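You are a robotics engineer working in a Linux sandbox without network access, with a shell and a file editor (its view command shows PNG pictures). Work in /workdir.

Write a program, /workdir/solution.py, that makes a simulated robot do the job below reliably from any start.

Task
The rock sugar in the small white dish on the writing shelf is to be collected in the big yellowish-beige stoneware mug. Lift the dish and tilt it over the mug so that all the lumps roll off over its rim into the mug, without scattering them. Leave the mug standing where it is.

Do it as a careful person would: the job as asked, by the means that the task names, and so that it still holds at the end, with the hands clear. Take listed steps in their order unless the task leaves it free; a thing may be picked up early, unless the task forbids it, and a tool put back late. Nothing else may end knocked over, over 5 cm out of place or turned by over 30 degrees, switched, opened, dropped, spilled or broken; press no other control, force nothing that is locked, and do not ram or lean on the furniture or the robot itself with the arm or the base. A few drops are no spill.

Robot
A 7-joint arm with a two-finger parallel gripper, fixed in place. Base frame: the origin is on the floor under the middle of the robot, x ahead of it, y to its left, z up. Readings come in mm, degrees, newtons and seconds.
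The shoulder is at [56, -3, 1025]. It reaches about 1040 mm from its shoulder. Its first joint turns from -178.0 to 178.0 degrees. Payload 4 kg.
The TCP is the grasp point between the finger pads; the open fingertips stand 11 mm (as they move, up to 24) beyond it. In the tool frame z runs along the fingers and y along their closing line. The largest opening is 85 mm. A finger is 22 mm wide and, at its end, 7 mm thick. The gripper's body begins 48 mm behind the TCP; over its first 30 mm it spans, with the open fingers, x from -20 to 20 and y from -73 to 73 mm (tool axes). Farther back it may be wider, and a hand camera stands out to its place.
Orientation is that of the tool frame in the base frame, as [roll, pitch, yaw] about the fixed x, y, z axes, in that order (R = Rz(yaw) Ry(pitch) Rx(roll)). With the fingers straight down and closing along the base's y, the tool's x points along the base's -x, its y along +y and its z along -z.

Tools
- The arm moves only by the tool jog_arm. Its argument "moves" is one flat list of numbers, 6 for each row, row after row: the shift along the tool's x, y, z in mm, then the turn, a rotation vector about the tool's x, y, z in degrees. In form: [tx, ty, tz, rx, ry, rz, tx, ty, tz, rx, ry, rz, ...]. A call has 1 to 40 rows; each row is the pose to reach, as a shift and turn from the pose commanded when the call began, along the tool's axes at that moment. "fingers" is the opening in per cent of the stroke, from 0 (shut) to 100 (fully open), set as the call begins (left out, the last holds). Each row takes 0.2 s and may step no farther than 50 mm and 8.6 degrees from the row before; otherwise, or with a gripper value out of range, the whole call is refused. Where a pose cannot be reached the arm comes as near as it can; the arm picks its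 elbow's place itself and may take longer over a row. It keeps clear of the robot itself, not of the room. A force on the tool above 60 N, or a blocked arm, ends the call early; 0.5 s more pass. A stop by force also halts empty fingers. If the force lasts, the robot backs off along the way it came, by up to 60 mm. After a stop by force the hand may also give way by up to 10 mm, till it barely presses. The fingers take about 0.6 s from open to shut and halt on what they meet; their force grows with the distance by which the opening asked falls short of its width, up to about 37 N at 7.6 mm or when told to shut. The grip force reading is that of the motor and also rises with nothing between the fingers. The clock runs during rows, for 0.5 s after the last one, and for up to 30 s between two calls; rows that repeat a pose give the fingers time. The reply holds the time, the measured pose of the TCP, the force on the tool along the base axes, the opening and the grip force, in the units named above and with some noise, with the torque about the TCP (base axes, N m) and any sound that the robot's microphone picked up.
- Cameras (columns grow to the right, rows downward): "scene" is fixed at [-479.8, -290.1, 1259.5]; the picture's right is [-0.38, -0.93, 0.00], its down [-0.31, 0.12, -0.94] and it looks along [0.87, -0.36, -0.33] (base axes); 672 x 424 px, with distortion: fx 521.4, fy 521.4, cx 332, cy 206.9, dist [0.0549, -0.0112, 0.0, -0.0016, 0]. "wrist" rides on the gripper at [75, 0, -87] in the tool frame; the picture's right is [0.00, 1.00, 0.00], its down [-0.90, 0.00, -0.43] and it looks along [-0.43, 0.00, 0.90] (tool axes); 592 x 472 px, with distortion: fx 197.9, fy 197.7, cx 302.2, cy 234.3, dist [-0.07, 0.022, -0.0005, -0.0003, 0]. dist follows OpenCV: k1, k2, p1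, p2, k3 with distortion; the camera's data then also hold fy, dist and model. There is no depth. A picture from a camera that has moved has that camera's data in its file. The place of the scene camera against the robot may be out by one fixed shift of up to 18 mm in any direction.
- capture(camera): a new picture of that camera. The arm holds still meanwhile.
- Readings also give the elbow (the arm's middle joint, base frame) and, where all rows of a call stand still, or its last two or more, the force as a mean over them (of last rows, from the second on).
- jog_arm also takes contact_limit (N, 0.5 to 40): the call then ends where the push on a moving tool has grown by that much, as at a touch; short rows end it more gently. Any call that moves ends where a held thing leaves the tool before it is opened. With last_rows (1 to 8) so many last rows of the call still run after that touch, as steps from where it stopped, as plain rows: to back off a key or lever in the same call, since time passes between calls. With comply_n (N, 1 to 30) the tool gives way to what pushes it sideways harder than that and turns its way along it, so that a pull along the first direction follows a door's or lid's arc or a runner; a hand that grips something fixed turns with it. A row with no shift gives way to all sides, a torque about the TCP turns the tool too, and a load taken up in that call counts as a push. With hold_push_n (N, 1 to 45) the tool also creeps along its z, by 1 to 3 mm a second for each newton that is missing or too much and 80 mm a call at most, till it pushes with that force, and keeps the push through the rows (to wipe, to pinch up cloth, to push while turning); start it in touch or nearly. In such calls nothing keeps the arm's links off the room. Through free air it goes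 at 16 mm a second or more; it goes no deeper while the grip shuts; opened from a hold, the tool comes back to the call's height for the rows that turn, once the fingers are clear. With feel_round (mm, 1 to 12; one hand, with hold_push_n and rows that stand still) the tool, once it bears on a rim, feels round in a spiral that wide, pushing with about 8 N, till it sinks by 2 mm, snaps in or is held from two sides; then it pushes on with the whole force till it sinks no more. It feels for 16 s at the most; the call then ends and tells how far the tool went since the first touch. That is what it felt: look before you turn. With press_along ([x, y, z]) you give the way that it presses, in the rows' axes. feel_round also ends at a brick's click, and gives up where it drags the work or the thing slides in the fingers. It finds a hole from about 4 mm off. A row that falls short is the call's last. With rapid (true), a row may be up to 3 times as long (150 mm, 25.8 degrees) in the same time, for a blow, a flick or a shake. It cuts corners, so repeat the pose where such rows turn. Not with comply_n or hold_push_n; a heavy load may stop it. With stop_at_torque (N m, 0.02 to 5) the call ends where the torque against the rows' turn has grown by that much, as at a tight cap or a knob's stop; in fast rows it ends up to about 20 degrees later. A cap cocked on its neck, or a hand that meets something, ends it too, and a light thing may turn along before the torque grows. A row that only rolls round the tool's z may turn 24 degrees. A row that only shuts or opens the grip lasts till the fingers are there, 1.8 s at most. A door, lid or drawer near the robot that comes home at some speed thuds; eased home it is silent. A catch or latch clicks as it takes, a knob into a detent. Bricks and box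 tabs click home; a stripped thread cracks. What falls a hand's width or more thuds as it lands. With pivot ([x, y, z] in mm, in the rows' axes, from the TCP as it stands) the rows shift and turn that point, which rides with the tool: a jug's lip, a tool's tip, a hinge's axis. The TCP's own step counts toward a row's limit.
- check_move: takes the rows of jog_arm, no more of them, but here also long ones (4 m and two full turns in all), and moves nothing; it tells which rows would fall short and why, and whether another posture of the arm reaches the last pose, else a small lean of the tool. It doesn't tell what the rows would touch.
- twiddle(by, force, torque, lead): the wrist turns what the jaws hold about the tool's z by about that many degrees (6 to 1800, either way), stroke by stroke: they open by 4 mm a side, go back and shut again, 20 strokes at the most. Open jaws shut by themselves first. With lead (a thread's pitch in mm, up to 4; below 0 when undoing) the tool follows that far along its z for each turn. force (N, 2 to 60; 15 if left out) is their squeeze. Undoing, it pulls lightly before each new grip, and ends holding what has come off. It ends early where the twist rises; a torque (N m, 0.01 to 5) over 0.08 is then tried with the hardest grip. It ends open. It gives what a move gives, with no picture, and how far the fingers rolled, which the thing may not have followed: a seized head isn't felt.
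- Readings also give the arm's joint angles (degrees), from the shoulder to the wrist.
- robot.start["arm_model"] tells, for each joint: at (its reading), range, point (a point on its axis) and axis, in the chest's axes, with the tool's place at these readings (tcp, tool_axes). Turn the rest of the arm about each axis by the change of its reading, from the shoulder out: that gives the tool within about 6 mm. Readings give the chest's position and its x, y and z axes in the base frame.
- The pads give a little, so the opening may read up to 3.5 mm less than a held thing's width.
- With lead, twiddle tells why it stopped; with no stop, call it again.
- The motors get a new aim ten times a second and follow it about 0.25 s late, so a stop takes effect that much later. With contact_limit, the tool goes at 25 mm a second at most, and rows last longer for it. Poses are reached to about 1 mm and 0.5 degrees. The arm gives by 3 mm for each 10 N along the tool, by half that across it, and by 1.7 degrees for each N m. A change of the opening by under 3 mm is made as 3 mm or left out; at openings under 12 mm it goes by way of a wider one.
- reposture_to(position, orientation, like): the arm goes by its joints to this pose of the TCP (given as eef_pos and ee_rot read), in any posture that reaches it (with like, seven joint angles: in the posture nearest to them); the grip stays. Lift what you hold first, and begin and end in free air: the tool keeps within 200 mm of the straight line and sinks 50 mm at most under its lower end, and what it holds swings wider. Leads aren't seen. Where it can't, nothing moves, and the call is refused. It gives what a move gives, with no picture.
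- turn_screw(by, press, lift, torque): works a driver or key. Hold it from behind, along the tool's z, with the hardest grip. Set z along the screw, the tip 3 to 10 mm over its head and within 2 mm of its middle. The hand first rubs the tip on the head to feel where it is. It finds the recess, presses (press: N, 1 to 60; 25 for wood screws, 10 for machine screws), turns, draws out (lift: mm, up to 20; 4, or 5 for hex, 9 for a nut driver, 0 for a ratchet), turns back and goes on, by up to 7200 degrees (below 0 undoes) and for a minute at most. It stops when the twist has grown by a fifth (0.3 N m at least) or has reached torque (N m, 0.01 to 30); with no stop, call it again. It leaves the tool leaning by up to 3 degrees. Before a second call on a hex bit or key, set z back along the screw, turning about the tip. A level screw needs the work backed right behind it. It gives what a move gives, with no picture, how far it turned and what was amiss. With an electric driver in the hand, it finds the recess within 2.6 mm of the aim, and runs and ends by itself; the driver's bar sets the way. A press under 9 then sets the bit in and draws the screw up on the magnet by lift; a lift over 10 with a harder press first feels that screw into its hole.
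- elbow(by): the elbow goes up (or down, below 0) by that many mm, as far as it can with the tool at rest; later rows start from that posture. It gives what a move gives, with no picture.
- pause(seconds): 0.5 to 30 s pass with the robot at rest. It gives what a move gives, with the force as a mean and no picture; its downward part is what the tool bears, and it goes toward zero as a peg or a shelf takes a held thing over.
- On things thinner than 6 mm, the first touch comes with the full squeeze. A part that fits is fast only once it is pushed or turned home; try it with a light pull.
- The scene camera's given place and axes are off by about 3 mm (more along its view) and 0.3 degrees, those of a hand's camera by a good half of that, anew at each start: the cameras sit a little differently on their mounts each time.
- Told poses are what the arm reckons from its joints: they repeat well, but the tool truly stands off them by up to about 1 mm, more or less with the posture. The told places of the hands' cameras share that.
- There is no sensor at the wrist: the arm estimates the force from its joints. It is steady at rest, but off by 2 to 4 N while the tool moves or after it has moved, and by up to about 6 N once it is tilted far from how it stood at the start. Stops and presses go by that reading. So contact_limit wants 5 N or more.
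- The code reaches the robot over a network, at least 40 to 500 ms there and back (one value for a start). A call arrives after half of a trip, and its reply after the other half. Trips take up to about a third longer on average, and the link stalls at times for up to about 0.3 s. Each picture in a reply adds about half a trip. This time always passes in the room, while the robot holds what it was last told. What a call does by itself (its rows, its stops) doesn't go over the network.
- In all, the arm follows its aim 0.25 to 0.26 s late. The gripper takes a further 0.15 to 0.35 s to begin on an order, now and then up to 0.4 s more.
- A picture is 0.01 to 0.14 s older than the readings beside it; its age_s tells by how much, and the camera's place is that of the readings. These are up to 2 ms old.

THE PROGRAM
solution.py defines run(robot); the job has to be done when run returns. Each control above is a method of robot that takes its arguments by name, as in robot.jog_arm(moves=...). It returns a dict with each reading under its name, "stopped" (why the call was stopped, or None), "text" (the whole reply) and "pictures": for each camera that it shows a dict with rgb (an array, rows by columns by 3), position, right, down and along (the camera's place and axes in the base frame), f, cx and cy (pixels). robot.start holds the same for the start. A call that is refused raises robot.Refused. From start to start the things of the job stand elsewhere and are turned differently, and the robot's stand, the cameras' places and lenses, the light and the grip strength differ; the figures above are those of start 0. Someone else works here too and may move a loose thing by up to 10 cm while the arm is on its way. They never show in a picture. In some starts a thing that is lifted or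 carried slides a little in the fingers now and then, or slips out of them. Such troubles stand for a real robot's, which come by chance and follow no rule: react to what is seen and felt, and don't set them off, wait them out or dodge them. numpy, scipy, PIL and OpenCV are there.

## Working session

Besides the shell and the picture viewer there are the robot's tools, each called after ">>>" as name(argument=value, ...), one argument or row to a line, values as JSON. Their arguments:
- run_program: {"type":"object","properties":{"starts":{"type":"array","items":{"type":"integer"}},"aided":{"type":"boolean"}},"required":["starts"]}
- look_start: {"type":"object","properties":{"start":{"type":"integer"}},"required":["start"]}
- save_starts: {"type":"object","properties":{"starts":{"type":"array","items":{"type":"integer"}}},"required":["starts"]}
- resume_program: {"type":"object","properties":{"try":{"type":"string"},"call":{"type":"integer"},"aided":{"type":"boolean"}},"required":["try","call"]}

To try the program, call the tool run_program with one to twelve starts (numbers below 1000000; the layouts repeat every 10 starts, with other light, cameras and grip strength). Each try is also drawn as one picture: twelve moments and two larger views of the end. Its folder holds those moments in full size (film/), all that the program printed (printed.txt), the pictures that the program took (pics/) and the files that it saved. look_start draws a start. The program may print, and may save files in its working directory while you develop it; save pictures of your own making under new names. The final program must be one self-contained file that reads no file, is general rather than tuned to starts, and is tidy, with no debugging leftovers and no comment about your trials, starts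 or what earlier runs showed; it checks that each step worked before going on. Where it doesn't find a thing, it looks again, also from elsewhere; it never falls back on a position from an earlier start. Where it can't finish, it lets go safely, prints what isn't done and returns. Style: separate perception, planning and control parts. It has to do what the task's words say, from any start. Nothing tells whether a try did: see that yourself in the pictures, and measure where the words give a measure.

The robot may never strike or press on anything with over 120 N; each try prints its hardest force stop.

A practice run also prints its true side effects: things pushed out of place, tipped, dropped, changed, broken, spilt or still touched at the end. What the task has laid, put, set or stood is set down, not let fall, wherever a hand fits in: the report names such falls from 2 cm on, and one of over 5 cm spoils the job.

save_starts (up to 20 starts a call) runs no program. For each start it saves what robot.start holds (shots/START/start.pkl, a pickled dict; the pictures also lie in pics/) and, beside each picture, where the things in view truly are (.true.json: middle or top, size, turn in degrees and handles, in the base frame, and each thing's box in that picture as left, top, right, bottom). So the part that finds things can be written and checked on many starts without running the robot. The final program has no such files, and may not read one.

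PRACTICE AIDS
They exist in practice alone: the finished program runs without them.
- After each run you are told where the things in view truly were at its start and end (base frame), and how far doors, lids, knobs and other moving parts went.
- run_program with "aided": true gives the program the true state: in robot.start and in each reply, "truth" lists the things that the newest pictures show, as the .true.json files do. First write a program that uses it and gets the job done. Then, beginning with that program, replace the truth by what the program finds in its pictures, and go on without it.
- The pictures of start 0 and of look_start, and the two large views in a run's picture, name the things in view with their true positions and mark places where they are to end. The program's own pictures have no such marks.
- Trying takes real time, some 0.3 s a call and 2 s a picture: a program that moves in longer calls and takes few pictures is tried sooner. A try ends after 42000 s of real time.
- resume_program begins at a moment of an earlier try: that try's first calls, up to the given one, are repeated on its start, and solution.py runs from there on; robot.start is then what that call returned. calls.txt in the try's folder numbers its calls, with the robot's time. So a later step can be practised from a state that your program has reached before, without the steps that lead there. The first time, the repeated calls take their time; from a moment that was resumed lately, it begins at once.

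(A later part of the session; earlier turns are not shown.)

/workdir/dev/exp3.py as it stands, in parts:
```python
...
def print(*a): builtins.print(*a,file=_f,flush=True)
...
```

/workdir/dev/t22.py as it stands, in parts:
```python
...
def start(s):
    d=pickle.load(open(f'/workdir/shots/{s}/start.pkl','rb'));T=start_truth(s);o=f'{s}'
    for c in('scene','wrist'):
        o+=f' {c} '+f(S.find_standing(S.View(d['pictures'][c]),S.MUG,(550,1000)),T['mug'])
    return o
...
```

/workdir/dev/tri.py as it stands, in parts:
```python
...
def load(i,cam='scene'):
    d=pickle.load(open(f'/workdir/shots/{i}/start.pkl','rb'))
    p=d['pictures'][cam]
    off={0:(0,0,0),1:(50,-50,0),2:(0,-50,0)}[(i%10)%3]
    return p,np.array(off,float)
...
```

```bash
cd /workdir; python dev/summ.py '015_*' | cut -c1-420
```

```text
015_start100 pinch ['-15,20.0,1', '0,20.0,1'] dz ['774.5', '770.8', '774.3', '770.3'] held 1/1 -1/1 -0/-1 -0/-1 -0/-1 0/-1 -0/-1 0/-1 -0/0 0/-1 0/-1 -0/-1 w ['6.3'] 5.7 sh ['0.0', '0.2084'] sup 0.81/1.00T 1.00/0.83T 1.00/0.74T 0.81/1.00T 0.81/1.00T 0.82/1.00T 1.00/0.83T 1.00/0.74T 0.81/1.00T 0.93/0.57T 0.83/1.00T J ['-55  78  38 113 -28 -96 102'] None: 0
      true [ -3.2 -41.   20.7] 1 | [ -4.6 -40.2  22.1] 2 | [ -3.9 -40.1  20.3] 2 ws 6.3 6.1 6.1 6.1 6.1 6.1 6.1 5.7 5.7 5.7 5.7 5.7 5.7 5.7 5.7 5.7 5.7 5.7 5.7 5.7
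015_start101 pinch ['-15,20.0,1', '-75,20.0,1'] dz ['773.4', '771.6', '773.9', '772.1'] held -1/-2 -1/-1 -1/-1 1/2 -2/-3 -2/-1 -2/-1 -3/0 -8/-10 w ['6.3'] 5.5 sh ['0.0'] sup 0.86/1.00T 1.00/0.84T 0.98/0.75T 0.88/1.00T 0.84/1.00T 0.80/1.00T 0.90/0.83T 0.94/0.75T 0.82/1.00T 0.99/0.60T J ['-67  72  19 103 -15 -96 123'] None: 0
      true [ -3.5 -40.8  21.7] 1 | [ -5.  -40.5  23.1] 3 | [ -4.3 -38.9  24.3] 4 ws 6.3 5.9 5.9 5.9 5.9 5.9 5.9 5.9 5.9 5.9 5.9 5.9 5.5 5.5 5.5 5.5 5.5 5.5 5.5 5.5 5.5 5.5
        47.2 _move_dish/withdraw/put_back {'moves': 15, 'contact_limit': 7.0} [ 231.7 -724.2  804.4] w 5.9 F [-1.4  0.2 -1.9] [-64  59  17  61  -3  40 -37] stopped in row 14: the force on the tool changed by as much as was asked; the commanded pose now lies on the row's line, as far along as the tool got stopped in row 14: the force o
        61.5 rise_to {'moves': 11} [ 227.3 -722.7 1070.1] w 26.6 F [ 2.  -0.4 -1.7] [-68  51  18  28  -4  81 -33] stopped in row 11: the arm was blocked (hand on something outside); the commanded pose is now the measured one the wrist leant on something, up to 44 N hardest press of base, trunk or arm so far: 43 N stops so far: 1 stopp
        62.8 rise_to/pause {'seconds': 0.5} [ 227.3 -722.6 1070.1] w 26.6 F [ 2.  -0.4 -1.8] [-68  51  18  28  -4  81 -33]  mean force: [1.9, -0.31, -1.69] the wrist leant on something, up to 13 N hardest press of base, trunk or arm so far: 43 N stops so far: 1
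        66.8 search/set_opening {'moves': 3, 'fingers': 100.0} [ 225.2 -710.8 1062. ] w 85.1 F [-0.4 -0.4 -0.6] [-66  48  18  35  -3  77 -33] stopped in row 1: the arm was blocked (hand on something outside); the commanded pose is now the measured one mean force: [1.37, -0.22, -1.9] the wrist leant on something, up to 70 N hardest pre
        70.0 search {'moves': 12} [ 111.7 -396.1 1105. ] w 85.1 F [ 1.2  1.3 -1.4] [-65  -6  16 107   3  54  -3]  hardest press of base, trunk or arm so far: 69 N stops so far: 2
        75.4 reach_for_dish/survey {'moves': 9} [ 176.9 -617.4  999.6] w 85.1 F [ 0.1  0.2 -1.7] [-71  29  14  82 -11  45   8]  hardest press of base, trunk or arm so far: 69 N stops so far: 2
        80.9 reach_for_dish {'moves': 12} [ 246.8 -704.8  906.6] w 85.1 F [ 0.1  1.4 -0.4] [-62  70  38  17 -16  91 -76]  hardest press of base, trunk or arm so far: 69 N stops so far: 2
        85.0 reach_for_dish/set_opening {'moves': 3, 'fingers': 31.764705882352942} [ 246.6 -705.   906.1] w 26.6 F [ 0.1  1.5 -1. ] [-63  70  38  15 -16  93 -76]  mean force: [0.29, 1.31, -0.88] hardest press of base, trunk or arm so far: 69 N stops so far: 2
        90.2 reach_for_dish {'moves': 10, 'contact_limit': 7.0} [ 247.5 -705.4  810.9] w 26.6 F [ 0.7  0.8 -1.5] [-59  73  37  29 -16  78 -77]  hardest press of base, trunk or arm so far: 69 N stops so far: 2
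        94.2 reach_for_dish {'moves': 13, 'contact_limit': 7.0} [ 248.  -706.1  766.9] w 26.6 F [ 0.3 -0.5 -1.5] [-59  76  36  31 -16  73 -78]  hardest press of base, trunk or arm so far: 69 N stops so far: 2
        96.2 lift_dish/set_opening {'moves': 3, 'fingers': 0.0} [ 247.5 -707.2  769.2] w 5.9 F [-0.8  0.7  2.1] [-59  75  36  32 -16  73 -77]  mean force: [-0.34, 0.34, 0.66] hardest press of base, trunk or arm so far: 69 N stops so far: 2
        99.4 lift_dish/carry {'moves': 4} [ 247.5 -705.9  776.4] w 5.5 F [-2.   0.  -3.7] [-59  75  36  31 -16  74 -77]  hardest press of base, trunk or arm so far: 69 N stops so far: 2
       102.5 lift_dish/carry {'moves': 8} [ 247.1 -704.8  931.6] w 5.5 F [-0.5  1.1 -2.9] [-66  73  38   2 -18 102 -77]  hardest press of base, trunk or arm so far: 69 N stops so far: 2
       108.3 pour/go_over_mug/carry {'moves': 17} [ 101.5 -751.1  932.4] w 5.5 F [-0.8  0.6 -2.5] [-81  53  18  48 -19  61  12]  hardest press of base, trunk or arm so far: 69 N stops so far: 2
       115.6 pour/carry {'moves': 25} [ 161.3 -805.4  944.6] w 5.5 F [ 1.  -0.6 -3.3] [-86  48  -6  69  13  18 114]  hardest press of base, trunk or arm so far: 69 N stops so far: 2
       124.2 pour/carry {'moves': 32} [ 170.9 -725.1  934. ] w 5.5 F [ 0.3  0.1 -2.8] [-67  72  19 103 -15 -96 123]  hardest press of base, trunk or arm so far: 69 N stops so far: 2
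       126.0 pour/pause {'seconds': 1.0} [ 170.7 -725.1  934.2] w 5.5 F [ 0.3  0.4 -2.6] [-67  72  19 103 -15 -96 123]  mean force: [0.31, 0.36, -2.56] hardest press of base, trunk or arm so far: 69 N stops so far: 2
       132.3 pour/level_dish {'moves': 25} [  97.  -749.1  920.6] w 5.5 F [ 0.5  1.2 -1.9] [-81  54  18  49 -18  60  12]  hardest press of base, trunk or arm so far: 69 N stops so far: 2
       138.4 withdraw/put_back/carry {'moves': 19} [ 236.9 -706.7  938.2] w 5.5 F [-0.7 -0.7 -2.3] [-70  72  45   2 -31 102 -72]  out of reach, approached as far as the arm can: row 19 (row 19: joint 4 at its end (1 is at the shoulder); short by 9.0 mm and 4.0 degrees) hardest press of base, trunk or arm so far: 69 N stops so far: 2
       139.7 withdraw/put_back/carry/pause {'seconds': 0.5} [ 237.2 -706.6  938.4] w 5.5 F [-0.9 -0.4 -2.4] [-70  72  44   2 -31 102 -72]  mean force: [-0.97, -0.43, -2.52] hardest press of base, trunk or arm so far: 69 N stops so far: 2
015_start102 pinch ['-15,20.0,1', '-30,30.0,1'] dz ['770.6', '769.1', '770.', '769.2'] held 4/-0 2/-4 2/-4 -0/-2 1/-5 2/-2 0/-2 -4/-2 -0/-5 0/-14 -1/-19 1/-20 w ['6.4'] 5.5 sh ['0.0005', '0.4697'] sup 0.84/1.00T 1.00/0.83T 0.96/0.75T 0.72/1.00T 0.83/1.00T 0.84/1.00T 0.93/0.80T 0.85/0.73T 0.81/1.00T 0.72/0.62T 0.78/1.00T J ['-53  78  46 106 -24 -83  99'] None: 0
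      true [ -3.4 -40.9  19.1] 0 | [ -3.4 -40.3  19.5] 2 | [ -3.3 -40.8  21. ] 3 ws 6.4 6.1 6.1 6.1 6.1 6.1 6.1 7.5 7.2 7.2 7.2 7.2 6.7 6.1 6.1 6.1 5.5 5.5 5.5 5.5
        60.1 rise_to {'moves': 15} [ 162.8 -678.9 1052.5] w 26.7 F [ 0.4  0.4 -0.7] [-68  48  32  37 -18  85 -26] stopped in row 10: the arm was blocked (hand on something outside); the commanded pose is now the measured one the wrist leant on something, up to 32 N stops so far: 1 stopped in row 10: the arm was blocked (hand on someth
        61.2 rise_to/pause {'seconds': 0.5} [ 162.9 -679.  1052.6] w 26.7 F [ 0.3  0.1 -0.9] [-68  48  32  37 -18  85 -26]  mean force: [0.24, 0.12, -0.92] stops so far: 1
        64.9 search/set_opening {'moves': 3, 'fingers': 100.0} [ 162.9 -679.  1052.6] w 85.3 F [ 0.2 -0.2 -0.8] [-68  48  32  37 -18  85 -26]  mean force: [0.26, 0.16, -0.91] stops so far: 1
        67.9 search {'moves': 11} [  75.5 -400.2 1183.6] w 85.3 F [-0.5 -0.1  0. ] [-52  -8  30  93   7  69  -6]  stops so far: 1
        73.5 reach_for_dish/survey {'moves': 10} [ 129.7 -597.3  997.8] w 85.3 F [-1.1  0.2  0. ] [-64  27  29  89 -22  44  18]  stops so far: 1
        77.0 reach_for_dish {'moves': 5} [ 164.  -675.4  904.4] w 85.3 F [-1.3  0.1  0.7] [-51  47  42  80 -24  36 -16]  stops so far: 1
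        81.0 reach_for_dish/set_opening {'moves': 3, 'fingers': 31.764705882352942} [ 163.4 -675.4  905.3] w 26.7 F [-0.7 -0.5  0.1] [-65  42  16  80  10  34 -42]  mean force: [-0.82, -0.55, 0.09] stops so far: 1
        86.0 reach_for_dish {'moves': 10, 'contact_limit': 7.0} [ 162.6 -676.4  805.3] w 26.7 F [-0.9 -1.1  1.4] [-64  51  18  84  10  22 -44]  stops so far: 1
        89.5 reach_for_dish {'moves': 13, 'contact_limit': 7.0} [ 162.2 -676.6  761.4] w 26.7 F [-0.7 -1.5  0.4] [-64  56  19  84   9  17 -46]  stops so far: 1
        91.3 lift_dish/set_opening {'moves': 3, 'fingers': 0.0} [ 162.9 -677.1  762.6] w 7.5 F [ 0.5 -2.7  3. ] [-64  56  18  84   9  17 -45]  mean force: [-0.18, -2.0, 2.1] stops so far: 1
        93.1 lift_dish/carry {'moves': 4} [ 161.3 -677.   771.6] w 7.2 F [-0.8 -2.2 -2.1] [-64  55  18  84   9  18 -45]  stops so far: 1
        96.3 lift_dish/carry {'moves': 8} [ 161.2 -677.4  925.4] w 7.2 F [-0.6 -0.7 -1.8] [-66  41  16  78   9  37 -40]  stops so far: 1
        99.9 pour/go_over_mug/carry {'moves': 7} [  46.7 -749.4  931.3] w 7.2 F [-1.2 -0.4 -1.6] [-95  46  -7  66   4  38   2]  stops so far: 1
       106.6 pour/carry {'moves': 25} [  90.3 -812.6  945.4] w 6.7 F [-1.3 -1.6 -0.2] [-100   52  -27   62   40   32   92]  stops so far: 1
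       114.1 pour/carry {'moves': 32} [ 120.5 -731.2  939.8] w 6.1 F [-4.2 -5.7  2.2] [-53  79  46 106 -24 -83  99]  stops so far: 1
       115.7 pour/pause {'seconds': 1.0} [ 120.2 -731.3  939.8] w 6.1 F [-4.2 -5.7  2.4] [-53  78  46 106 -24 -83  99]  mean force: [-4.04, -5.67, 2.33] stops so far: 1
       122.1 pour/level_dish {'moves': 25} [  45.9 -750.9  915.2] w 6.1 F [-1.7 -1.  -1.3] [-96  48  -8  66   5  36   1]  stops so far: 1
       124.7 withdraw/put_back/carry {'moves': 8} [ 162.5 -678.6  925.7] w 5.5 F [ 0.1 -1.3 -1.6] [-75  46   5  61   6  58 -34]  stops so far: 1
       127.6 withdraw/put_back/carry {'moves': 6} [ 170.7 -665.7  928.6] w 5.5 F [ 0.   0.7 -1.6] [-72  49  11  54   2  68 -52]  stops so far: 1
       134.2 withdraw/put_back {'moves': 15, 'contact_limit': 7.0} [ 169.4 -665.7  777.8] w 5.5 F [-0.4 -1.  -0.9] [-72  59  10  63   2  50 -55]  stops so far: 1
       138.0 withdraw/put_back {'moves': 14, 'contact_limit': 7.0} [ 175.7 -665.   765.8] w 5.5 F [-1.   0.8  2.9] [-72  60  10  63   1  49 -55]  stops so far: 1
       140.1 withdraw/set_opening {'moves': 3, 'fingers': 31.764705882352942} [ 175.7 -664.9  765.8] w 26.7 F [ 0.2 -0.4 -1.6] [-72  60  10  63   1  49 -55]  mean force: [0.25, -0.27, -1.42] stops so far: 1
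       142.2 withdraw/rise_to {'moves': 7} [ 177.1 -665.2  899.8] w 26.7 F [-0.6  0.7 -1.6] [-71  51  11  55   1  66 -53]  stops so far: 1
       144.4 inspect {'moves': 8} [  87.2 -651.1  966.8] w 26.7 F [-0.4  0.9 -0.6] [-91  34  -6  80   6  42  -4]  stops so far: 1
       146.7 inspect/survey/set_opening {'moves': 3, 'fingers': 100.0} [  86.7 -652.   966.7] w 85.3 F [-0.6  0.1 -0.5] [-91  34  -6  80   6  42  -4]  mean force: [-0.58, 0.21, -0.55] stops so far: 1
       148.0 inspect/survey {'moves': 3} [ 131.6 -593.2 1001.4] w 85.3 F [ 0.2  0.4 -0.2] [-88  25  -7  88   6  42  -4]  stops so far: 1
015_start103 pinch ['-30,20.0,1'] dz ['769.6', '767.5'] held -3/-4 -2/1 -3/2 -1/1 -2/1 -2/1 -2/1 w ['4.5'] 4.5 sh ['0.0', '0.5453'] sup 0.93/1.00T 1.00/0.82T 0.98/0.75T 0.94/1.00T 0.95/0.61T 0.93/1.00T J [' -58   78   35  122  -29 -104  101'] None: 2
      true [ -3.3 -39.9  18.6] 2 | [ -5.7 -39.7  19.7] 59 | [ -3.3 -39.8  18.4] 6 ws 4.5 4.5 6.7 6.4 6.4 6.4 6.4 6.4 6.4 6.4 6.4 6.4 6.4 6.4 6.4 6.4
        34.6 rise_to {'moves': 13} [  90.1 -647.7  974.9] w 30.1 F [-1.9  1.3  0.4] [-86  52   5  37  -4  91   1] stopped in row 4: the force on the tool passed its limit at 60 N (the readings are from after the stop); the commanded pose is now the measured one the wrist leant on something, up to 12 N stops so far: 1, the hardest at 6
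        35.9 rise_to/pause {'seconds': 0.5} [  90.  -647.8  974.9] w 30.1 F [-1.9  1.3  0.4] [-86  52   5  37  -4  91   1]  mean force: [-1.93, 1.3, 0.45] stops so far: 1, the hardest at 60 N
        41.2 search/set_opening {'moves': 3, 'fingers': 100.0} [  90.  -647.8  974.9] w 85.1 F [-1.9  1.2  0.4] [-86  52   5  37  -4  91   1]  mean force: [-1.91, 1.29, 0.39] stops so far: 1, the hardest at 60 N
        42.3 search {'moves': 11} [  89.5 -642.9  975. ] w 85.1 F [-2.2  0.   0.3] [-86  52   5  39  -4  90   1] stopped in row 2: the arm was blocked (hand on something outside); the commanded pose is now the measured one the wrist leant on something, up to 21 N stops so far: 2, the hardest at 60 N stopped in row 2: the arm was block
        43.6 search/pause {'seconds': 0.5} [  89.5 -642.9  975. ] w 85.1 F [-2.2  0.   0.2] [-86  52   5  39  -4  90   1]  mean force: [-2.18, 0.02, 0.23] stops so far: 2, the hardest at 60 N
        49.6 reach_for_dish/survey {'moves': 5} [ 109.4 -506.7  998.9] w 85.1 F [-1.6 -0.2  0.4] [-81  14   4 105  -2  36   2]  stops so far: 2, the hardest at 60 N
        54.0 reach_for_dish {'moves': 5} [ 162.9 -602.   903.1] w 85.1 F [-0.9 -0.4 -0.4] [-66  37  16  86   0  41 -30]  stops so far: 2, the hardest at 60 N
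        57.3 reach_for_dish/set_opening {'moves': 3, 'fingers': 31.764705882352942} [ 162.8 -601.9  902.9] w 27.2 F [-0.9 -0.4 -0.4] [-66  37  16  86   0  41 -30]  mean force: [-0.83, -0.39, -0.42] stops so far: 2, the hardest at 60 N
        62.5 reach_for_dish {'moves': 10, 'contact_limit': 7.0} [ 161.8 -602.   807.1] w 27.2 F [-0.9  1.   0.9] [-67  46  14  90   1  28 -33]  stops so far: 2, the hardest at 60 N
        66.4 reach_for_dish {'moves': 13, 'contact_limit': 7.0} [ 162.4 -602.7  761.6] w 27.2 F [-0.8 -0.7  1.1] [-67  50  14  92   0  21 -34]  stops so far: 2, the hardest at 60 N
        68.2 lift_dish/set_opening {'moves': 3, 'fingers': 0.0} [ 162.6 -602.9  764. ] w 6.7 F [-1.3 -0.5  1.7] [-67  50  14  92   0  21 -33]  mean force: [-1.04, -0.25, 1.57] stops so far: 2, the hardest at 60 N
        71.0 lift_dish/carry {'moves': 4} [ 161.7 -601.9  771.1] w 6.4 F [-1.1  0.6 -3. ] [-67  49  14  92   0  22 -33]  stops so far: 2, the hardest at 60 N
        74.7 lift_dish/carry {'moves': 8} [ 163.  -603.   927.7] w 6.4 F [-1.4  1.7 -1.1] [-66  35  16  84   1  44 -31]  stops so far: 2, the hardest at 60 N
        78.2 pour/go_over_mug/carry {'moves': 9} [   0.  -643.9  928.9] w 6.4 F [-1.4  1.8 -2.2] [-96  38   1  78  -4  44   7]  stops so far: 2, the hardest at 60 N
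        85.4 pour/carry {'moves': 25} [  51.9 -711.8  943.3] w 6.4 F [-4.   1.4 -2.2] [-97  37 -11  92  40  10  85]  stops so far: 2, the hardest at 60 N
        94.2 pour/carry {'moves': 32} [  77.  -634.7  933.3] w 6.4 F [-2.1  0.5 -2.1] [ -58   78   35  122  -29 -104  101]  stops so far: 2, the hardest at 60 N
        96.0 pour/pause {'seconds': 1.0} [  77.  -634.7  933.3] w 6.4 F [-2.1  0.5 -2.1] [ -58   78   35  122  -29 -104  101]  mean force: [-2.03, 0.55, -2.06] stops so far: 2, the hardest at 60 N
       102.4 pour/level_dish {'moves': 25} [   5.6 -646.1  916.1] w 6.4 F [-1.8  0.1 -1. ] [-95  39   1  79  -3  42   6]  stops so far: 2, the hardest at 60 N
       106.6 withdraw/put_back/carry {'moves': 10} [ 160.9 -602.9  928.8] w 6.4 F [-4.2  0.5  0.1] [-63  34  18  90   3  36 -33]  stops so far: 2, the hardest at 60 N
       109.1 withdraw/put_back/carry {'moves': 1} [ 161.1 -603.2  928.4] w 6.4 F [-3.3 -0.4  0.3] [-62  34  18  90   3  35 -33]  stops so far: 2, the hardest at 60 N
       116.0 withdraw/put_back {'moves': 16, 'contact_limit': 7.0} [ 162.  -602.7  774.4] w 6.4 F [-0.7 -0.1  0.1] [-63  48  18  97   0  14 -35]  stops so far: 2, the hardest at 60 N
       120.8 withdraw/put_back/pause {'seconds': 0.5} [ 162.8 -603.2  765.3] w 6.4 F [-2.7 -0.4  2. ] [-64  49  17  97   0  13 -35]  mean force: [-2.25, 0.11, 1.66] stops so far: 2, the hardest at 60 N
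< truncated lines 77-80 >
...1.5  1.7 -0.9] [-88  22   4 101  -4  32   4]  mean force: [-1.49, 1.46, -0.91] stops so far: 2, the hardest at 60 N
       131.0 inspect/survey {'moves': 3} [ 109.8 -506.3  999.4] w 85.1 F [-2.3  0.7 -1. ] [-82  14   3 105  -1  36   0]  stops so far: 2, the hardest at 60 N
015_start105 pinch ['-15,20.0,1'] dz ['775.5', '773.2'] held 3/1 -1/1 -1/-0 -1/1 -1/0 -1/-0 -1/0 w ['0.0'] 0.0 sh ['0.0', '0.4397'] sup 0.88/1.00T 1.00/0.83T 0.97/0.74T 0.83/1.00T 0.87/0.56T 0.84/1.00T J ['-54  80  43 105 -27 -86 102'] None: 2
      true [ -3.4 -40.6  23.2] 0 | [ -5.  -40.   24.4] 60 | [ -4.8 -40.1  23.8] 2 ws 0.0 0.0 0.0 5.9 5.9 5.9 5.9 5.9 5.9 5.9 5.9 5.9 5.9 5.9 5.9 5.9
        16.1 _move_mug {'moves': 7} [ 139.3 -723.6  922.1] w 85.1 F [0.5 0.4 0.5] [-84  73  -9   2   9 101  -3]  out of reach, approached as far as the arm can: row 7 (row 7: joint 4 at its end (1 is at the shoulder); short by 29.0 mm and 4.0 degrees)
        20.0 _move_mug {'moves': 10, 'contact_limit': 7} [ 139.4 -724.4  912.2] w 30.0 F [-0.7 -0.6  1.1] [-84  74  -7   2   7 100  -3]  out of reach, approached as far as the arm can: row 2 (row 2: joint 4 at its end (1 is at the shoulder); short by 7.0 mm and 1.0 degrees)
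        24.4 _move_mug {'moves': 36} [ 139.5 -726.6  901.3] w 0.0 F [0.3 1.1 1.2] [-84  74  -3   2   4 100  -3]  out of reach, approached as far as the arm can: row 4 (row 4: joint 4 at its end (1 is at the shoulder); short by 5.0 mm and 1.0 degrees)
        30.4 rise_to {'moves': 9} [ 139.7 -679.   975.7] w 30.0 F [-0.1  0.4  1.2] [-83  67  -3   5   4 108  -4] stopped in row 4: the arm was blocked; the commanded pose is now the measured one out of reach, approached as far as the arm can: row 4 (row 4: joint 4 at its end (1 is at the shoulder); short by 17.0 mm and 0.0 degrees) th
        31.5 rise_to/pause {'seconds': 0.5} [ 139.6 -679.1  975.7] w 30.0 F [-0.1  0.3  1.3] [-83  67  -3   5   4 108  -4]  mean force: [-0.08, 0.34, 1.35] the wrist leant on something, up to 5 N stops so far: 1
        37.0 search/set_opening {'moves': 3, 'fingers': 100.0} [ 139.6 -679.1  975.7] w 85.1 F [-0.2  0.4  1.3] [-83  67  -3   5   4 108  -4]  mean force: [-0.1, 0.32, 1.31] stops so far: 1
        38.2 search {'moves': 11} [ 136.1 -662.5  976.8] w 85.1 F [-0.9 -0.9  1. ] [-84  57  -4  28   4  95  -5] stopped in row 1: the arm was blocked; the commanded pose is now the measured one the wrist leant on something, up to 19 N stops so far: 2 stopped in row 1: the arm was blocked; the commanded pose is now the measured one
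        39.3 search/pause {'seconds': 0.5} [ 136.2 -662.5  976.8] w 85.1 F [-0.9 -0.9  0.9] [-84  57  -4  27   4  95  -5]  mean force: [-0.87, -1.01, 0.91] the wrist leant on something, up to 6 N stops so far: 2
        44.2 reach_for_dish/survey {'moves': 5} [ 131.7 -583.5 1004. ] w 85.1 F [-1.  -1.5  1.2] [-88  24  -6  90   4  41  -3]  the wrist leant on something, up to 4 N stops so far: 2
        47.2 reach_for_dish {'moves': 5} [ 159.4 -661.9  904.7] w 85.1 F [-0.2 -0.6  1.2] [-79  43   1  74   6  45 -17]  stops so far: 2
        50.0 reach_for_dish/set_opening {'moves': 3, 'fingers': 31.764705882352942} [ 159.1 -661.3  905.5] w 27.7 F [-0.1 -0.4  0.7] [-79  42   1  74   6  44 -17]  mean force: [-0.2, -0.43, 0.75] stops so far: 2
        54.5 reach_for_dish {'moves': 10, 'contact_limit': 7.0} [ 159.5 -663.5  812.6] w 27.7 F [ 0.1 -2.3  1. ] [-79  50   1  78   7  33 -19]  stops so far: 2
        57.9 reach_for_dish {'moves': 13, 'contact_limit': 7.0} [ 159.4 -663.7  766.8] w 27.7 F [-0.2 -1.3  2.1] [-79  54   2  80   7  28 -19]  stops so far: 2
        59.7 lift_dish/set_opening {'moves': 3, 'fingers': 0.0} [ 159.7 -664.   768. ] w 5.9 F [-0.4 -0.9  2.1] [-78  54   2  79   7  28 -20]  mean force: [-0.55, -1.17, 1.93] stops so far: 2
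        61.2 lift_dish/carry {'moves': 4} [ 158.9 -664.4  777.2] w 5.9 F [-0.8 -1.1 -1.4] [-78  53   2  79   7  29 -20]  stops so far: 2
        63.6 lift_dish/carry {'moves': 8} [ 159.  -662.9  931.8] w 5.9 F [-0.3  0.  -0.6] [-79  41   0  71   7  49 -18]  stops so far: 2
        66.1 pour/go_over_mug/carry {'moves': 8} [  47.5 -749.7  930.3] w 5.9 F [-0.3 -2.1 -0.1] [-94  53  -5  48   3  59   3]  stops so far: 2
        72.7 pour/carry {'moves': 25} [ 103.5 -811.9  946.9] w 5.9 F [-0.9 -2.8 -0.3] [-97  50 -21  68  40  22  94]  stops so far: 2
        80.0 pour/carry {'moves': 32} [ 123.1 -727.6  938.9] w 5.9 F [-2.8 -0.2 -0.8] [-54  80  43 105 -27 -86 102]  stops so far: 2
        81.5 pour/pause {'seconds': 1.0} [ 123.2 -727.5  938.9] w 5.9 F [-2.8 -0.2 -0.8] [-54  80  43 105 -27 -86 102]  mean force: [-2.77, -0.21, -0.77] stops so far: 2
        87.9 pour/level_dish {'moves': 25} [  49.  -741.8  918.6] w 5.9 F [ 0.1  0.3 -0.6] [-95  52  -9  52   8  56   0]  stops so far: 2
        90.2 withdraw/put_back/carry {'moves': 8} [ 157.6 -664.5  930.5] w 5.9 F [ 0.8 -0.7 -0.1] [-83  42  -5  70  10  50 -19]  stops so far: 2
        91.3 withdraw/put_back/carry {'moves': 1} [ 159.6 -664.3  930.7] w 5.9 F [ 0.8  0.4 -0.2] [-82  42  -5  70  10  50 -20]  stops so far: 2
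        97.7 withdraw/put_back {'moves': 15, 'contact_limit': 7.0} [ 158.1 -665.1  783.9] w 5.9 F [ 0.2 -0.9  0.3] [-81  53  -3  78  13  31 -24]  stops so far: 2
       100.9 withdraw/put_back {'moves': 12, 'contact_limit': 7.0} [ 158.5 -665.   769.7] w 5.9 F [-1.6  0.5  3.2] [-81  54  -3  79  13  28 -24]  stops so far: 2
       102.9 withdraw/set_opening {'moves': 3, 'fingers': 31.764705882352942} [ 158.3 -664.9  769.5] w 26.9 F [-1.3 -0.8  0.7] [-82  54  -3  79  13  28 -23]  mean force: [-1.15, -0.72, 0.75] stops so far: 2
       104.8 withdraw/rise_to {'moves': 7} [ 159.3 -664.8  905.2] w 26.9 F [-0.5  0.4  2.6] [-82  43  -4  73  10  45 -20]  stops so far: 2
       106.2 inspect {'moves': 4} [  88.7 -651.2  967.4] w 26.9 F [-0.9 -1.7  0.7] [-94  34 -10  80   9  42  -7]  stops so far: 2
       108.5 inspect/survey/set_opening {'moves': 3, 'fingers': 100.0} [  88.5 -651.6  967.5] w 85.1 F [-1.3 -1.2  0.7] [-94  34 -10  80   9  42  -7]  mean force: [-1.26, -1.14, 0.52] stops so far: 2
       109.7 inspect/survey {'moves': 3} [ 131.6 -582.  1003.8] w 85.1 F [-1.7 -0.6  0. ] [-91  24 -12  90   8  42  -7]  stops so far: 2
015_start107 pinch ['-15,20.0,1'] dz ['772.7', '770.4'] held 2/0 0/1 0/-0 0/-0 0/0 0/-0 0/0 w ['0.0'] 0.0 sh ['0.001', '0.5122'] sup 0.85/1.00T 1.00/0.82T 0.97/0.74T 0.81/1.00T 0.90/0.57T 0.85/1.00T J ['-67  71  18 103 -14 -95 125'] None: 0
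      true [ -3.2 -39.8  20.5] 1 | [ -3.8 -39.   21.5] 59 | [ -4.3 -40.   21.5] 2 ws 0.0 0.0 0.0 6.0 5.6 5.6 5.6 5.6 6.0 6.0 6.0 5.6 5.6 5.6 5.6 5.6
        16.9 _move_mug {'moves': 7} [ 184.9 -718.5  925. ] w 85.2 F [0.2 2.2 0. ] [-80  72  31   2 -31 101  -2]  out of reach, approached as far as the arm can: row 6 (row 6: joint 4 at its end (1 is at the shoulder); short by 6.0 mm and 1.0 degrees)
        21.8 _move_mug {'moves': 11, 'contact_limit': 7} [ 184.9 -720.1  917.3] w 30.8 F [-0.1  1.2  1.8] [-80  73  31   2 -31 101  -2]  out of reach, approached as far as the arm can: row 2 (row 2: joint 4 at its end (1 is at the shoulder); short by 8.0 mm and 1.0 degrees)
        26.6 _move_mug {'moves': 32} [ 185.4 -721.9  905.5] w 0.0 F [-0.2  0.9  0. ] [-80  74  38   2 -37 101  -3]  out of reach, approached as far as the arm can: row 4 (row 4: joint 4 at its end (1 is at the shoulder); short by 5.0 mm and 1.0 degrees)
        30.6 _move_mug {'moves': 8} [ 184.6 -722.9  906.3] w 30.0 F [-0.9  1.3 -1.9] [-80  74  37   2 -37 100  -2]  out of reach, approached as far as the arm can: row 1 (row 1: joint 4 at its end (1 is at the shoulder); short by 9.0 mm and 1.0 degrees)
        33.7 rise_to {'moves': 12} [ 184.9 -720.4  924.7] w 30.0 F [-0.7  0.3 -1.8] [-79  72  41   2 -40 102  -3]  out of reach, approached as far as the arm can: row 2 (row 2: joint 4 at its end (1 is at the shoulder); short by 19.0 mm and 0.0 degrees)
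015_start112 pinch ['-15,20.0,1'] dz ['772.5', '771.1'] held 1/2 -0/-0 -1/0 -1/0 -1/1 -1/0 -1/-0 w ['0.0'] 0.0 sh ['0.0027', '0.5541'] sup 0.86/1.00T 1.00/0.84T 0.81/0.74T 0.75/1.00T 0.74/0.57T 0.82/1.00T J ['-71  71  18 104 -14 -96 124'] None: 2
      true [ -3.7 -41.7  22.3] 1 | [ -4.6 -38.7  22.9] 59 | [ -4.3 -41.4  22.6] 3 ws 0.0 0.0 0.0 6.3 6.1 6.1 6.1 6.1 6.1 6.1 6.1 6.1 6.1 6.1 6.1 6.1
        16.1 _move_mug {'moves': 7} [ 138.  -722.3  922.9] w 85.3 F [-0.3 -1.7  0.7] [-83  72  31   2 -30 102  -3]  out of reach, approached as far as the arm can: row 7 (row 7: joint 4 at its end (1 is at the shoulder); short by 28.0 mm and 4.0 degrees)
        20.9 _move_mug {'moves': 10, 'contact_limit': 7} [ 138.7 -724.4  907. ] w 30.4 F [ 1.4 -1.5  1.5] [-83  74  35   3 -34 101  -2]  out of reach, approached as far as the arm can: row 3 (row 3: joint 4 at its end (1 is at the shoulder); short by 8.0 mm and 1.0 degrees)
        25.7 _move_mug {'moves': 28} [ 138.3 -726.2  895.8] w 0.0 F [ 0.1 -1.6  1.7] [-83  74  38   2 -38 101  -3]  out of reach, approached as far as the arm can: row 4 (row 4: joint 4 at its end (1 is at the shoulder); short by 5.0 mm and 1.0 degrees)
        29.6 _move_mug {'moves': 6} [ 141.  -725.9  897.6] w 30.0 F [-0.5 -1.7  0.7] [-83  74  38   2 -38 101  -3]  out of reach, approached as far as the arm can: row 1 (row 1: joint 4 at its end (1 is at the shoulder); short by 6.0 mm and 1.0 degrees)
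        32.5 rise_to {'moves': 15} [ 140.9 -723.2  915.3] w 30.0 F [ 1.   0.1 -0.5] [-83  73  41   2 -40 102  -3]  out of reach, approached as far as the arm can: row 2 (row 2: joint 4 at its end (1 is at the shoulder); short by 20.0 mm and 0.0 degrees)
015_start115 pinch ['-15,20.0,1', '-30,30.0,1'] dz ['767.2', '765.4', '766.8', '765.5'] held -1/6 -1/5 -3/3 -1/1 -3/-2 -3/4 -3/3 -2/7 -0/-1 -4/-5 -2/-2 -4/-5 w ['6.4'] 6.0 sh ['0.0014', '0.4963'] sup 0.78/1.00T 0.89/0.84T 0.82/0.74T 0.80/1.00T 0.87/1.00T 0.67/1.00T 0.89/0.80T 0.83/0.74T 0.77/1.00T 0.74/0.74T 0.83/1.00T J ['-51  79  50 106 -23 -78  97'] None: 0
      true [ -3.  -39.8  17. ] 2 | [ -3.2 -39.5  16.5] 4 | [ -4.4 -39.5  17.5] 3 ws 6.4 6.4 6.4 6.4 6.4 6.0 6.0 6.0 6.0 6.0 7.6 7.6 7.1 7.1 7.1 7.1 6.9 6.9 6.4 6.4 6.4 6.4 6.4
        61.4 rise_to {'moves': 11} [ 178.  -701.9  980.9] w 26.9 F [-0.2 -0.2  1.2] [-76  56  13  29  -6  86 -22] stopped in row 8: the arm was blocked; the commanded pose is now the measured one the forearm leant on something, up to 37 N stops so far: 1 stopped in row 8: the arm was blocked; the commanded pose is now the measured one
        62.6 rise_to/pause {'seconds': 0.5} [ 178.  -702.   980.9] w 26.9 F [-0.4 -0.2  1.2] [-76  56  13  29  -6  86 -22]  mean force: [-0.39, -0.1, 1.17] the forearm leant on something, up to 7 N stops so far: 1
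        66.2 search/set_opening {'moves': 3, 'fingers': 100.0} [ 177.6 -701.2  980.9] w 85.1 F [-0.2 -0.3  1.2] [-76  56  13  28  -6  87 -22]  mean force: [-0.27, -0.24, 1.21] the forearm leant on something, up to 10 N stops so far: 1
        67.3 search {'moves': 11} [ 172.3 -683.   986.6] w 85.1 F [-0.8  1.7  1.4] [-75  51  13  40  -6  80 -21] stopped in row 2: the arm was blocked (forearm on something outside); the commanded pose is now the measured one the forearm leant on something, up to 29 N stops so far: 2 stopped in row 2: the arm was blocked (forearm on s
        68.5 search/pause {'seconds': 0.5} [ 172.1 -683.   986.6] w 85.1 F [-0.6  1.6  1.3] [-75  51  13  40  -6  80 -21]  mean force: [-0.76, 1.56, 1.34] the forearm leant on something, up to 4 N stops so far: 2
        73.5 reach_for_dish/survey {'moves': 5} [ 135.7 -602.9  998.2] w 85.1 F [-3.1  0.2 -0.8] [-79  26   6  87  -4  42   3]  stops so far: 2
        77.4 reach_for_dish {'moves': 5} [ 177.9 -694.   901.9] w 85.1 F [-3.  -0.1  0. ] [-61  46  24  75  -2  36 -33]  stops so far: 2
        80.8 reach_for_dish/set_opening {'moves': 3, 'fingers': 31.764705882352942} [ 177.1 -694.1  901.8] w 26.9 F [-2.6  0.7  2.2] [-66  45  14  75  11  36 -42]  mean force: [-2.6, 0.79, 2.14] stops so far: 2
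        86.1 reach_for_dish {'moves': 10, 'contact_limit': 7.0} [ 176.2 -692.2  801.9] w 26.9 F [-0.8  1.8  1.2] [-65  53  16  80  11  24 -45]  stops so far: 2
        89.8 reach_for_dish {'moves': 13, 'contact_limit': 7.0} [ 176.4 -692.4  758. ] w 26.9 F [-2.6  1.   1.1] [-64  58  17  80  10  20 -46]  stops so far: 2
        91.8 lift_dish/set_opening {'moves': 3, 'fingers': 0.0} [ 177.5 -693.9  762. ] w 7.6 F [-2.3  1.7  6.3] [-64  57  17  80  10  20 -46]  mean force: [-2.29, 1.33, 4.62] stops so far: 2
        93.7 lift_dish/carry {'moves': 4} [ 177.  -692.3  768. ] w 7.6 F [-2.7  0.4 -1.4] [-64  57  17  80  10  21 -46]  stops so far: 2
        96.4 lift_dish/carry {'moves': 8} [ 175.6 -691.8  928. ] w 7.1 F [-2.6  0.9 -1.5] [-66  43  13  73  11  40 -41]  stops so far: 2
       100.7 pour/go_over_mug/carry {'moves': 7} [  45.1 -738.3  926.6] w 7.1 F [-2.3  0.1 -1.7] [-96  45  -8  69   6  36   0]  stops so far: 2
       108.4 pour/carry {'moves': 25} [  71.2 -811.4  942.7] w 7.1 F [-3.3  1.  -1.2] [-102   54  -30   58   36   37   88]  stops so far: 2
       116.1 pour/carry {'moves': 33} [ 120.3 -738.1  933.1] w 6.9 F [-2.8 -0.6 -2.7] [-51  79  50 106 -23 -78  97]  stops so far: 2
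       117.8 pour/pause {'seconds': 1.0} [ 120.  -738.1  933.3] w 6.9 F [-3.1 -0.4 -2.3] [-51  79  50 106 -23 -78  97]  mean force: [-3.05, -0.59, -2.13] stops so far: 2
       124.4 pour/level_dish {'moves': 25} [  48.5 -750.3  912.8] w 6.4 F [-1.9  0.6 -1.1] [-98  48 -12  67  11  36  -3]  stops so far: 2
       128.2 withdraw/put_back/carry {'moves': 8} [ 175.9 -694.9  928.3] w 6.4 F [-2.8  0.9 -0.8] [-75  47   3  60  10  55 -37]  stops so far: 2
       131.4 withdraw/put_back/carry {'moves': 1} [ 176.9 -695.1  927. ] w 6.4 F [-1.4 -0.8 -2. ] [-73  46   4  65  12  50 -39]  stops so far: 2
       138.3 withdraw/put_back {'moves': 16, 'contact_limit': 7.0} [ 176.2 -694.8  773.4] w 6.4 F [-2.2  2.8 -1.4] [-72  57   6  72  13  31 -44]  stops so far: 2
       141.8 withdraw/put_back {'moves': 10, 'contact_limit': 7.0} [ 177.  -695.3  764. ] w 6.4 F [-3.3  0.7  3.6] [-73  58   5  70  12  34 -42]  stops so far: 2
       143.7 withdraw/set_opening {'moves': 3, 'fingers': 31.764705882352942} [ 177.  -695.2  763.9] w 26.9 F [-3.3  0.   0.3] [-73  58   5  70  12  34 -42]  mean force: [-3.38, 0.03, 0.28] stops so far: 2
       146.0 withdraw/rise_to {'moves': 7} [ 177.8 -695.3  898.2] w 26.9 F [-2.9  0.5 -1.2] [-74  48   4  64  10  50 -38]  stops so far: 2
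       147.8 inspect {'moves': 5} [  85.3 -650.1  964.1] w 26.9 F [-1.7 -0.1  0.7] [-94  34 -10  80  10  41  -7]  stops so far: 2
       150.5 inspect/survey/set_opening {'moves': 3, 'fingers': 100.0} [  85.4 -650.1  964.1] w 85.1 F [-1.5  0.   0.6] [-94  34 -10  80  10  41  -7]  mean force: [-1.53, 0.04, 0.59] stops so far: 2
       151.8 inspect/survey {'moves': 3} [ 135.5 -603.3  998.6] w 85.1 F [-3.5 -0.5  0.6] [-90  27 -12  86  10  42  -8]  stops so far: 2
```

```bash
cd /workdir; grep -v -e truth -e intool -e support runs/015_start101/log.txt | cut -c1-330 | tail -62
```

```text
    find_again ('mug', array([ 141.5, -746.1,  858. ]))
  38.3 _move_dish/withdraw/put_back/carry {'moves': 7} [ 235.9 -724.2  927.6] w 5.9 F [ 0.8  1.4 -3.8] [-67  54  15  48  -3  61 -34] 
pic 8 _move_dish/withdraw/put_back/watch_hold/look
    find_held (array([-2.1,  0.1,  0.7]), array([ 0.,  2., -0.]))
    find_again ('mug', array([ 141.6, -746.5,  857. ]))
  41.1 _move_dish/withdraw/put_back/carry {'moves': 1} [ 237.3 -722.8  926.1] w 5.9 F [ 0.2  0.4 -3.5] [-65  52  17  52  -2  56 -36] 
  47.2 _move_dish/withdraw/put_back {'moves': 15, 'contact_limit': 7.0} [ 231.7 -724.2  804.4] w 5.9 F [-1.4  0.2 -1.9] [-64  59  17  61  -3  40 -37] stopped in row 14: the force on the tool changed by as much as was asked; the commanded pose now lies on the row's line, as far along as the tool got stopped in row 14: the force o
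  48.5 _move_dish/withdraw/put_back/pause {'seconds': 0.5} [ 232.1 -724.4  805. ] w 5.9 F [-1.2  0.4 -2.4] [-64  59  17  61  -3  40 -38]  mean force: [-1.28, 0.39, -2.22]
  50.1 _move_dish/withdraw/put_back {'moves': 3, 'contact_limit': 7.0} [ 230.5 -726.6  801.8] w 5.9 F [-1.1  0.8 -2.7] [-65  60  17  62  -3  39 -37] stopped in row 2: the force on the tool changed by as much as was asked; the commanded pose now lies on the row's line, as far along as the tool got stopped in row 2: the force on t
  51.4 _move_dish/withdraw/put_back/pause {'seconds': 0.5} [ 230.2 -726.5  801.5] w 5.9 F [-0.3  0.8 -2.9] [-65  60  17  62  -3  39 -37]  mean force: [-0.36, 0.7, -3.04]
  53.2 _move_dish/withdraw/put_back {'moves': 3, 'contact_limit': 7.0} [ 228.3 -725.2  786.3] w 5.9 F [-1.4  0.3 -2.2] [-64  61  17  61  -3  39 -38] stopped in row 3: the force on the tool changed by as much as was asked; the commanded pose now lies on the row's line, as far along as the tool got stopped in row 3: the force on t
  54.5 _move_dish/withdraw/put_back/pause {'seconds': 0.5} [ 228.4 -725.4  786.7] w 5.9 F [-1.4  0.3 -2.2] [-64  61  17  61  -3  39 -38]  mean force: [-1.35, 0.37, -2.18]
  56.5 _move_dish/withdraw/set_opening {'moves': 3, 'fingers': 31.764705882352942} [ 229.  -725.7  785.9] w 26.6 F [-0.1 -0.3 -1.1] [-64  61  17  61  -3  39 -38]  mean force: [-0.51, -0.1, -1.29]
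  58.5 _move_dish/withdraw/rise_to {'moves': 6} [ 228.1 -725.2  904.7] w 26.6 F [ 0.2  0.  -2.8] [-65  53  18  55  -3  53 -36] 
  61.5 rise_to {'moves': 11} [ 227.3 -722.7 1070.1] w 26.6 F [ 2.  -0.4 -1.7] [-68  51  18  28  -4  81 -33] stopped in row 11: the arm was blocked (hand on something outside); the commanded pose is now the measured one the wrist leant on something, up to 44 N hardest press of base, trunk or arm so far: 43 N stops so far: 1 stopp
  62.8 rise_to/pause {'seconds': 0.5} [ 227.3 -722.6 1070.1] w 26.6 F [ 2.  -0.4 -1.8] [-68  51  18  28  -4  81 -33]  mean force: [1.9, -0.31, -1.69] the wrist leant on something, up to 13 N hardest press of base, trunk or arm so far: 43 N stops so far: 1
    find_standing ('mug', array([ 159.2, -751.5,  861.1]))
  66.8 search/set_opening {'moves': 3, 'fingers': 100.0} [ 225.2 -710.8 1062. ] w 85.1 F [-0.4 -0.4 -0.6] [-66  48  18  35  -3  77 -33] stopped in row 1: the arm was blocked (hand on something outside); the commanded pose is now the measured one mean force: [1.37, -0.22, -1.9] the wrist leant on something, up to 70 N hardest pre
  70.0 search {'moves': 12} [ 111.7 -396.1 1105. ] w 85.1 F [ 1.2  1.3 -1.4] [-65  -6  16 107   3  54  -3]  hardest press of base, trunk or arm so far: 69 N stops so far: 2
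pic 9 search/look
    find_standing ('mug', array([ 140.7, -747.2,  855.8]))
    find_standing ('dish', array([ 260.4, -742.8,  773.9]))
  75.4 reach_for_dish/survey {'moves': 9} [ 176.9 -617.4  999.6] w 85.1 F [ 0.1  0.2 -1.7] [-71  29  14  82 -11  45   8]  hardest press of base, trunk or arm so far: 69 N stops so far: 2
pic 10 reach_for_dish/survey/look
    find_standing ('mug', array([ 141.2, -746.4,  857.5]))
    find_standing ('dish', array([ 262. , -743.9,  773.5]))
    plan_pinch (Pinch(heading=np.float64(-149.7981823762479), lean=20.0, side=1), -75)
  80.9 reach_for_dish {'moves': 12} [ 246.8 -704.8  906.6] w 85.1 F [ 0.1  1.4 -0.4] [-62  70  38  17 -16  91 -76]  hardest press of base, trunk or arm so far: 69 N stops so far: 2
  83.0 reach_for_dish/lift_elbow {'by': 150} [ 246.9 -704.8  906.5] w 85.1 F [0.4 1.2 0. ] [-62  70  38  17 -16  91 -76]  out of reach, approached as far as the arm can: row 1 hardest press of base, trunk or arm so far: 69 N stops so far: 2
  85.0 reach_for_dish/set_opening {'moves': 3, 'fingers': 31.764705882352942} [ 246.6 -705.   906.1] w 26.6 F [ 0.1  1.5 -1. ] [-63  70  38  15 -16  93 -76]  mean force: [0.29, 1.31, -0.88] hardest press of base, trunk or arm so far: 69 N stops so far: 2
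pic 11 reach_for_dish/look
    find_again ('mug', array([ 142.6, -747.3,  857.6]))
    find_again ('dish', array([ 262.7, -744.6,  773.9]))
  90.2 reach_for_dish {'moves': 10, 'contact_limit': 7.0} [ 247.5 -705.4  810.9] w 26.6 F [ 0.7  0.8 -1.5] [-59  73  37  29 -16  78 -77]  hardest press of base, trunk or arm so far: 69 N stops so far: 2
pic 12 reach_for_dish/look
    find_again ('dish', array([ 263. , -744.6,  772.1]))
  94.2 reach_for_dish {'moves': 13, 'contact_limit': 7.0} [ 248.  -706.1  766.9] w 26.6 F [ 0.3 -0.5 -1.5] [-59  76  36  31 -16  73 -78]  hardest press of base, trunk or arm so far: 69 N stops so far: 2
  96.2 lift_dish/set_opening {'moves': 3, 'fingers': 0.0} [ 247.5 -707.2  769.2] w 5.9 F [-0.8  0.7  2.1] [-59  75  36  32 -16  73 -77]  mean force: [-0.34, 0.34, 0.66] hardest press of base, trunk or arm so far: 69 N stops so far: 2
pic 13 lift_dish/watch_hold/look
    find_held (array([-1.4, -0.9, -1.5]), array([-0.2, -3.3, -0. ]))
  99.4 lift_dish/carry {'moves': 4} [ 247.5 -705.9  776.4] w 5.5 F [-2.   0.  -3.7] [-59  75  36  31 -16  74 -77]  hardest press of base, trunk or arm so far: 69 N stops so far: 2
pic 14 lift_dish/look_at_hold/watch_hold/look
    find_held (array([-1.6, -0.4, -2.5]), array([-0.3, -1.4, -0. ]))
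 102.5 lift_dish/carry {'moves': 8} [ 247.1 -704.8  931.6] w 5.5 F [-0.5  1.1 -2.9] [-66  73  38   2 -18 102 -77]  hardest press of base, trunk or arm so far: 69 N stops so far: 2
pic 15 lift_dish/look_at_hold/watch_hold/look
    find_held (array([-1.5, -0.7, -1.8]), array([-0. , -0.8, -0. ]))
    find_again ('mug', array([ 143.5, -747.6,  858.6]))
 108.3 pour/go_over_mug/carry {'moves': 17} [ 101.5 -751.1  932.4] w 5.5 F [-0.8  0.6 -2.5] [-81  53  18  48 -19  61  12]  hardest press of base, trunk or arm so far: 69 N stops so far: 2
 109.4 pour/go_over_mug/lift_elbow {'by': 150} [ 101.  -751.2  932.1] w 5.5 F [-1.   0.8 -2.4] [-81  53  18  48 -19  61  12]  out of reach, approached as far as the arm can: row 1 hardest press of base, trunk or arm so far: 69 N stops so far: 2
check pour/go_over_mug/can_follow {'stopped': None, 'text': 'every row is in reach', 'every row is in reach': '', 'pictures': {}}
 115.6 pour/carry {'moves': 25} [ 161.3 -805.4  944.6] w 5.5 F [ 1.  -0.6 -3.3] [-86  48  -6  69  13  18 114]  hardest press of base, trunk or arm so far: 69 N stops so far: 2
pic 16 pour/watch_hold/look
    find_held (array([-1.3, -0.1, -3. ]), array([ 0. ,  0.4, -0. ]))
    find_again ('mug', array([ 140.9, -747.1,  857.4]))
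 124.2 pour/carry {'moves': 32} [ 170.9 -725.1  934. ] w 5.5 F [ 0.3  0.1 -2.8] [-67  72  19 103 -15 -96 123]  hardest press of base, trunk or arm so far: 69 N stops so far: 2
 126.0 pour/pause {'seconds': 1.0} [ 170.7 -725.1  934.2] w 5.5 F [ 0.3  0.4 -2.6] [-67  72  19 103 -15 -96 123]  mean force: [0.31, 0.36, -2.56] hardest press of base, trunk or arm so far: 69 N stops so far: 2
 132.3 pour/level_dish {'moves': 25} [  97.  -749.1  920.6] w 5.5 F [ 0.5  1.2 -1.9] [-81  54  18  49 -18  60  12]  hardest press of base, trunk or arm so far: 69 N stops so far: 2
pic 17 pour/watch_hold/look
    find_held (array([-1. ,  0.4, -8.5]), array([ 0.4, -9.8,  0. ]))
    sugar_share 0.0
 138.4 withdraw/put_back/carry {'moves': 19} [ 236.9 -706.7  938.2] w 5.5 F [-0.7 -0.7 -2.3] [-70  72  45   2 -31 102 -72]  out of reach, approached as far as the arm can: row 19 (row 19: joint 4 at its end (1 is at the shoulder); short by 9.0 mm and 4.0 degrees) hardest press of base, trunk or arm so far: 69 N stops so far: 2
 139.7 withdraw/put_back/carry/pause {'seconds': 0.5} [ 237.2 -706.6  938.4] w 5.5 F [-0.9 -0.4 -2.4] [-70  72  44   2 -31 102 -72]  mean force: [-0.97, -0.43, -2.52] hardest press of base, trunk or arm so far: 69 N stops so far: 2
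```

```bash
cd /workdir; ls runs/015_start103 runs/015_start103/film | head -70; python - <<'E'
import pickle,numpy as np
np.set_printoptions(precision=1,suppress=True,linewidth=200)
d=pickle.load(open('/workdir/shots/100/start.pkl','rb'))
m=d['arm_model']
for k,v in m.items():print(k,v)
print(d['eef_pos'],d['chest position'],d['elbow'])
E
```

```text
runs/015_start103:
01_search_wrist.pkl
02_survey_wrist.pkl
03_search_wrist.pkl
04_survey_wrist.pkl
05_reach_for_dish_wrist.pkl
06_reach_for_dish_wrist.pkl
07_watch_hold_wrist.pkl
08_watch_hold_wrist.pkl
09_watch_hold_wrist.pkl
10_watch_hold_wrist.pkl
11_watch_hold_wrist.pkl
12_watch_hold_wrist.pkl
13_watch_hold_wrist.pkl
14_inspect_wrist.pkl
15_survey_wrist.pkl
calls.txt
film
film.png
log.txt
pics
printed.txt
solution.py

runs/015_start103/film:
00_0s.png
01_13s.png
02_19s.png
03_35s.png
04_50s.png
05_62s.png
06_68s.png
07_85s.png
08_102s.png
09_116s.png
10_123s.png
11_132s.png
at [-96.83, 8.95, 0.1, 85.8, -0.03, 85.32, -83.07]
range [[-175.0, 175.0], [-126.0, 126.0], [-175.0, 175.0], [2.0, 145.0], [-175.0, 175.0], [-117.0, 117.0], [-175.0, 175.0]]
point [[60.0, 0.0, -128.4], [54.7, 0.6, 0.0], [44.4, -31.1, 207.8], [46.9, -64.4, 415.6], [28.1, -271.3, 398.4], [15.5, -376.1, 389.6], [15.8, -375.9, 222.1]]
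axis [[0.0, 0.0, 1.0], [0.9929, -0.1189, 0.0], [0.0185, 0.1544, -0.9878], [0.9927, -0.1207, -0.0003], [0.1203, 0.9893, 0.0828], [0.9927, -0.1208, 0.0003], [-0.0005, -0.0013, 1.0]]
slides [False, False, False, False, False, False, False]
tcp [15.9, -375.8, 80.1]
tool_axes [[-1.0, 0.0002, -0.0005], [0.0002, 1.0, 0.0013], [0.0005, 0.0013, -1.0]]
[15.9, -375.9, 1104.9] [0.2, 0.1, 1024.8] [47.0, -63.9, 1439.9]
```

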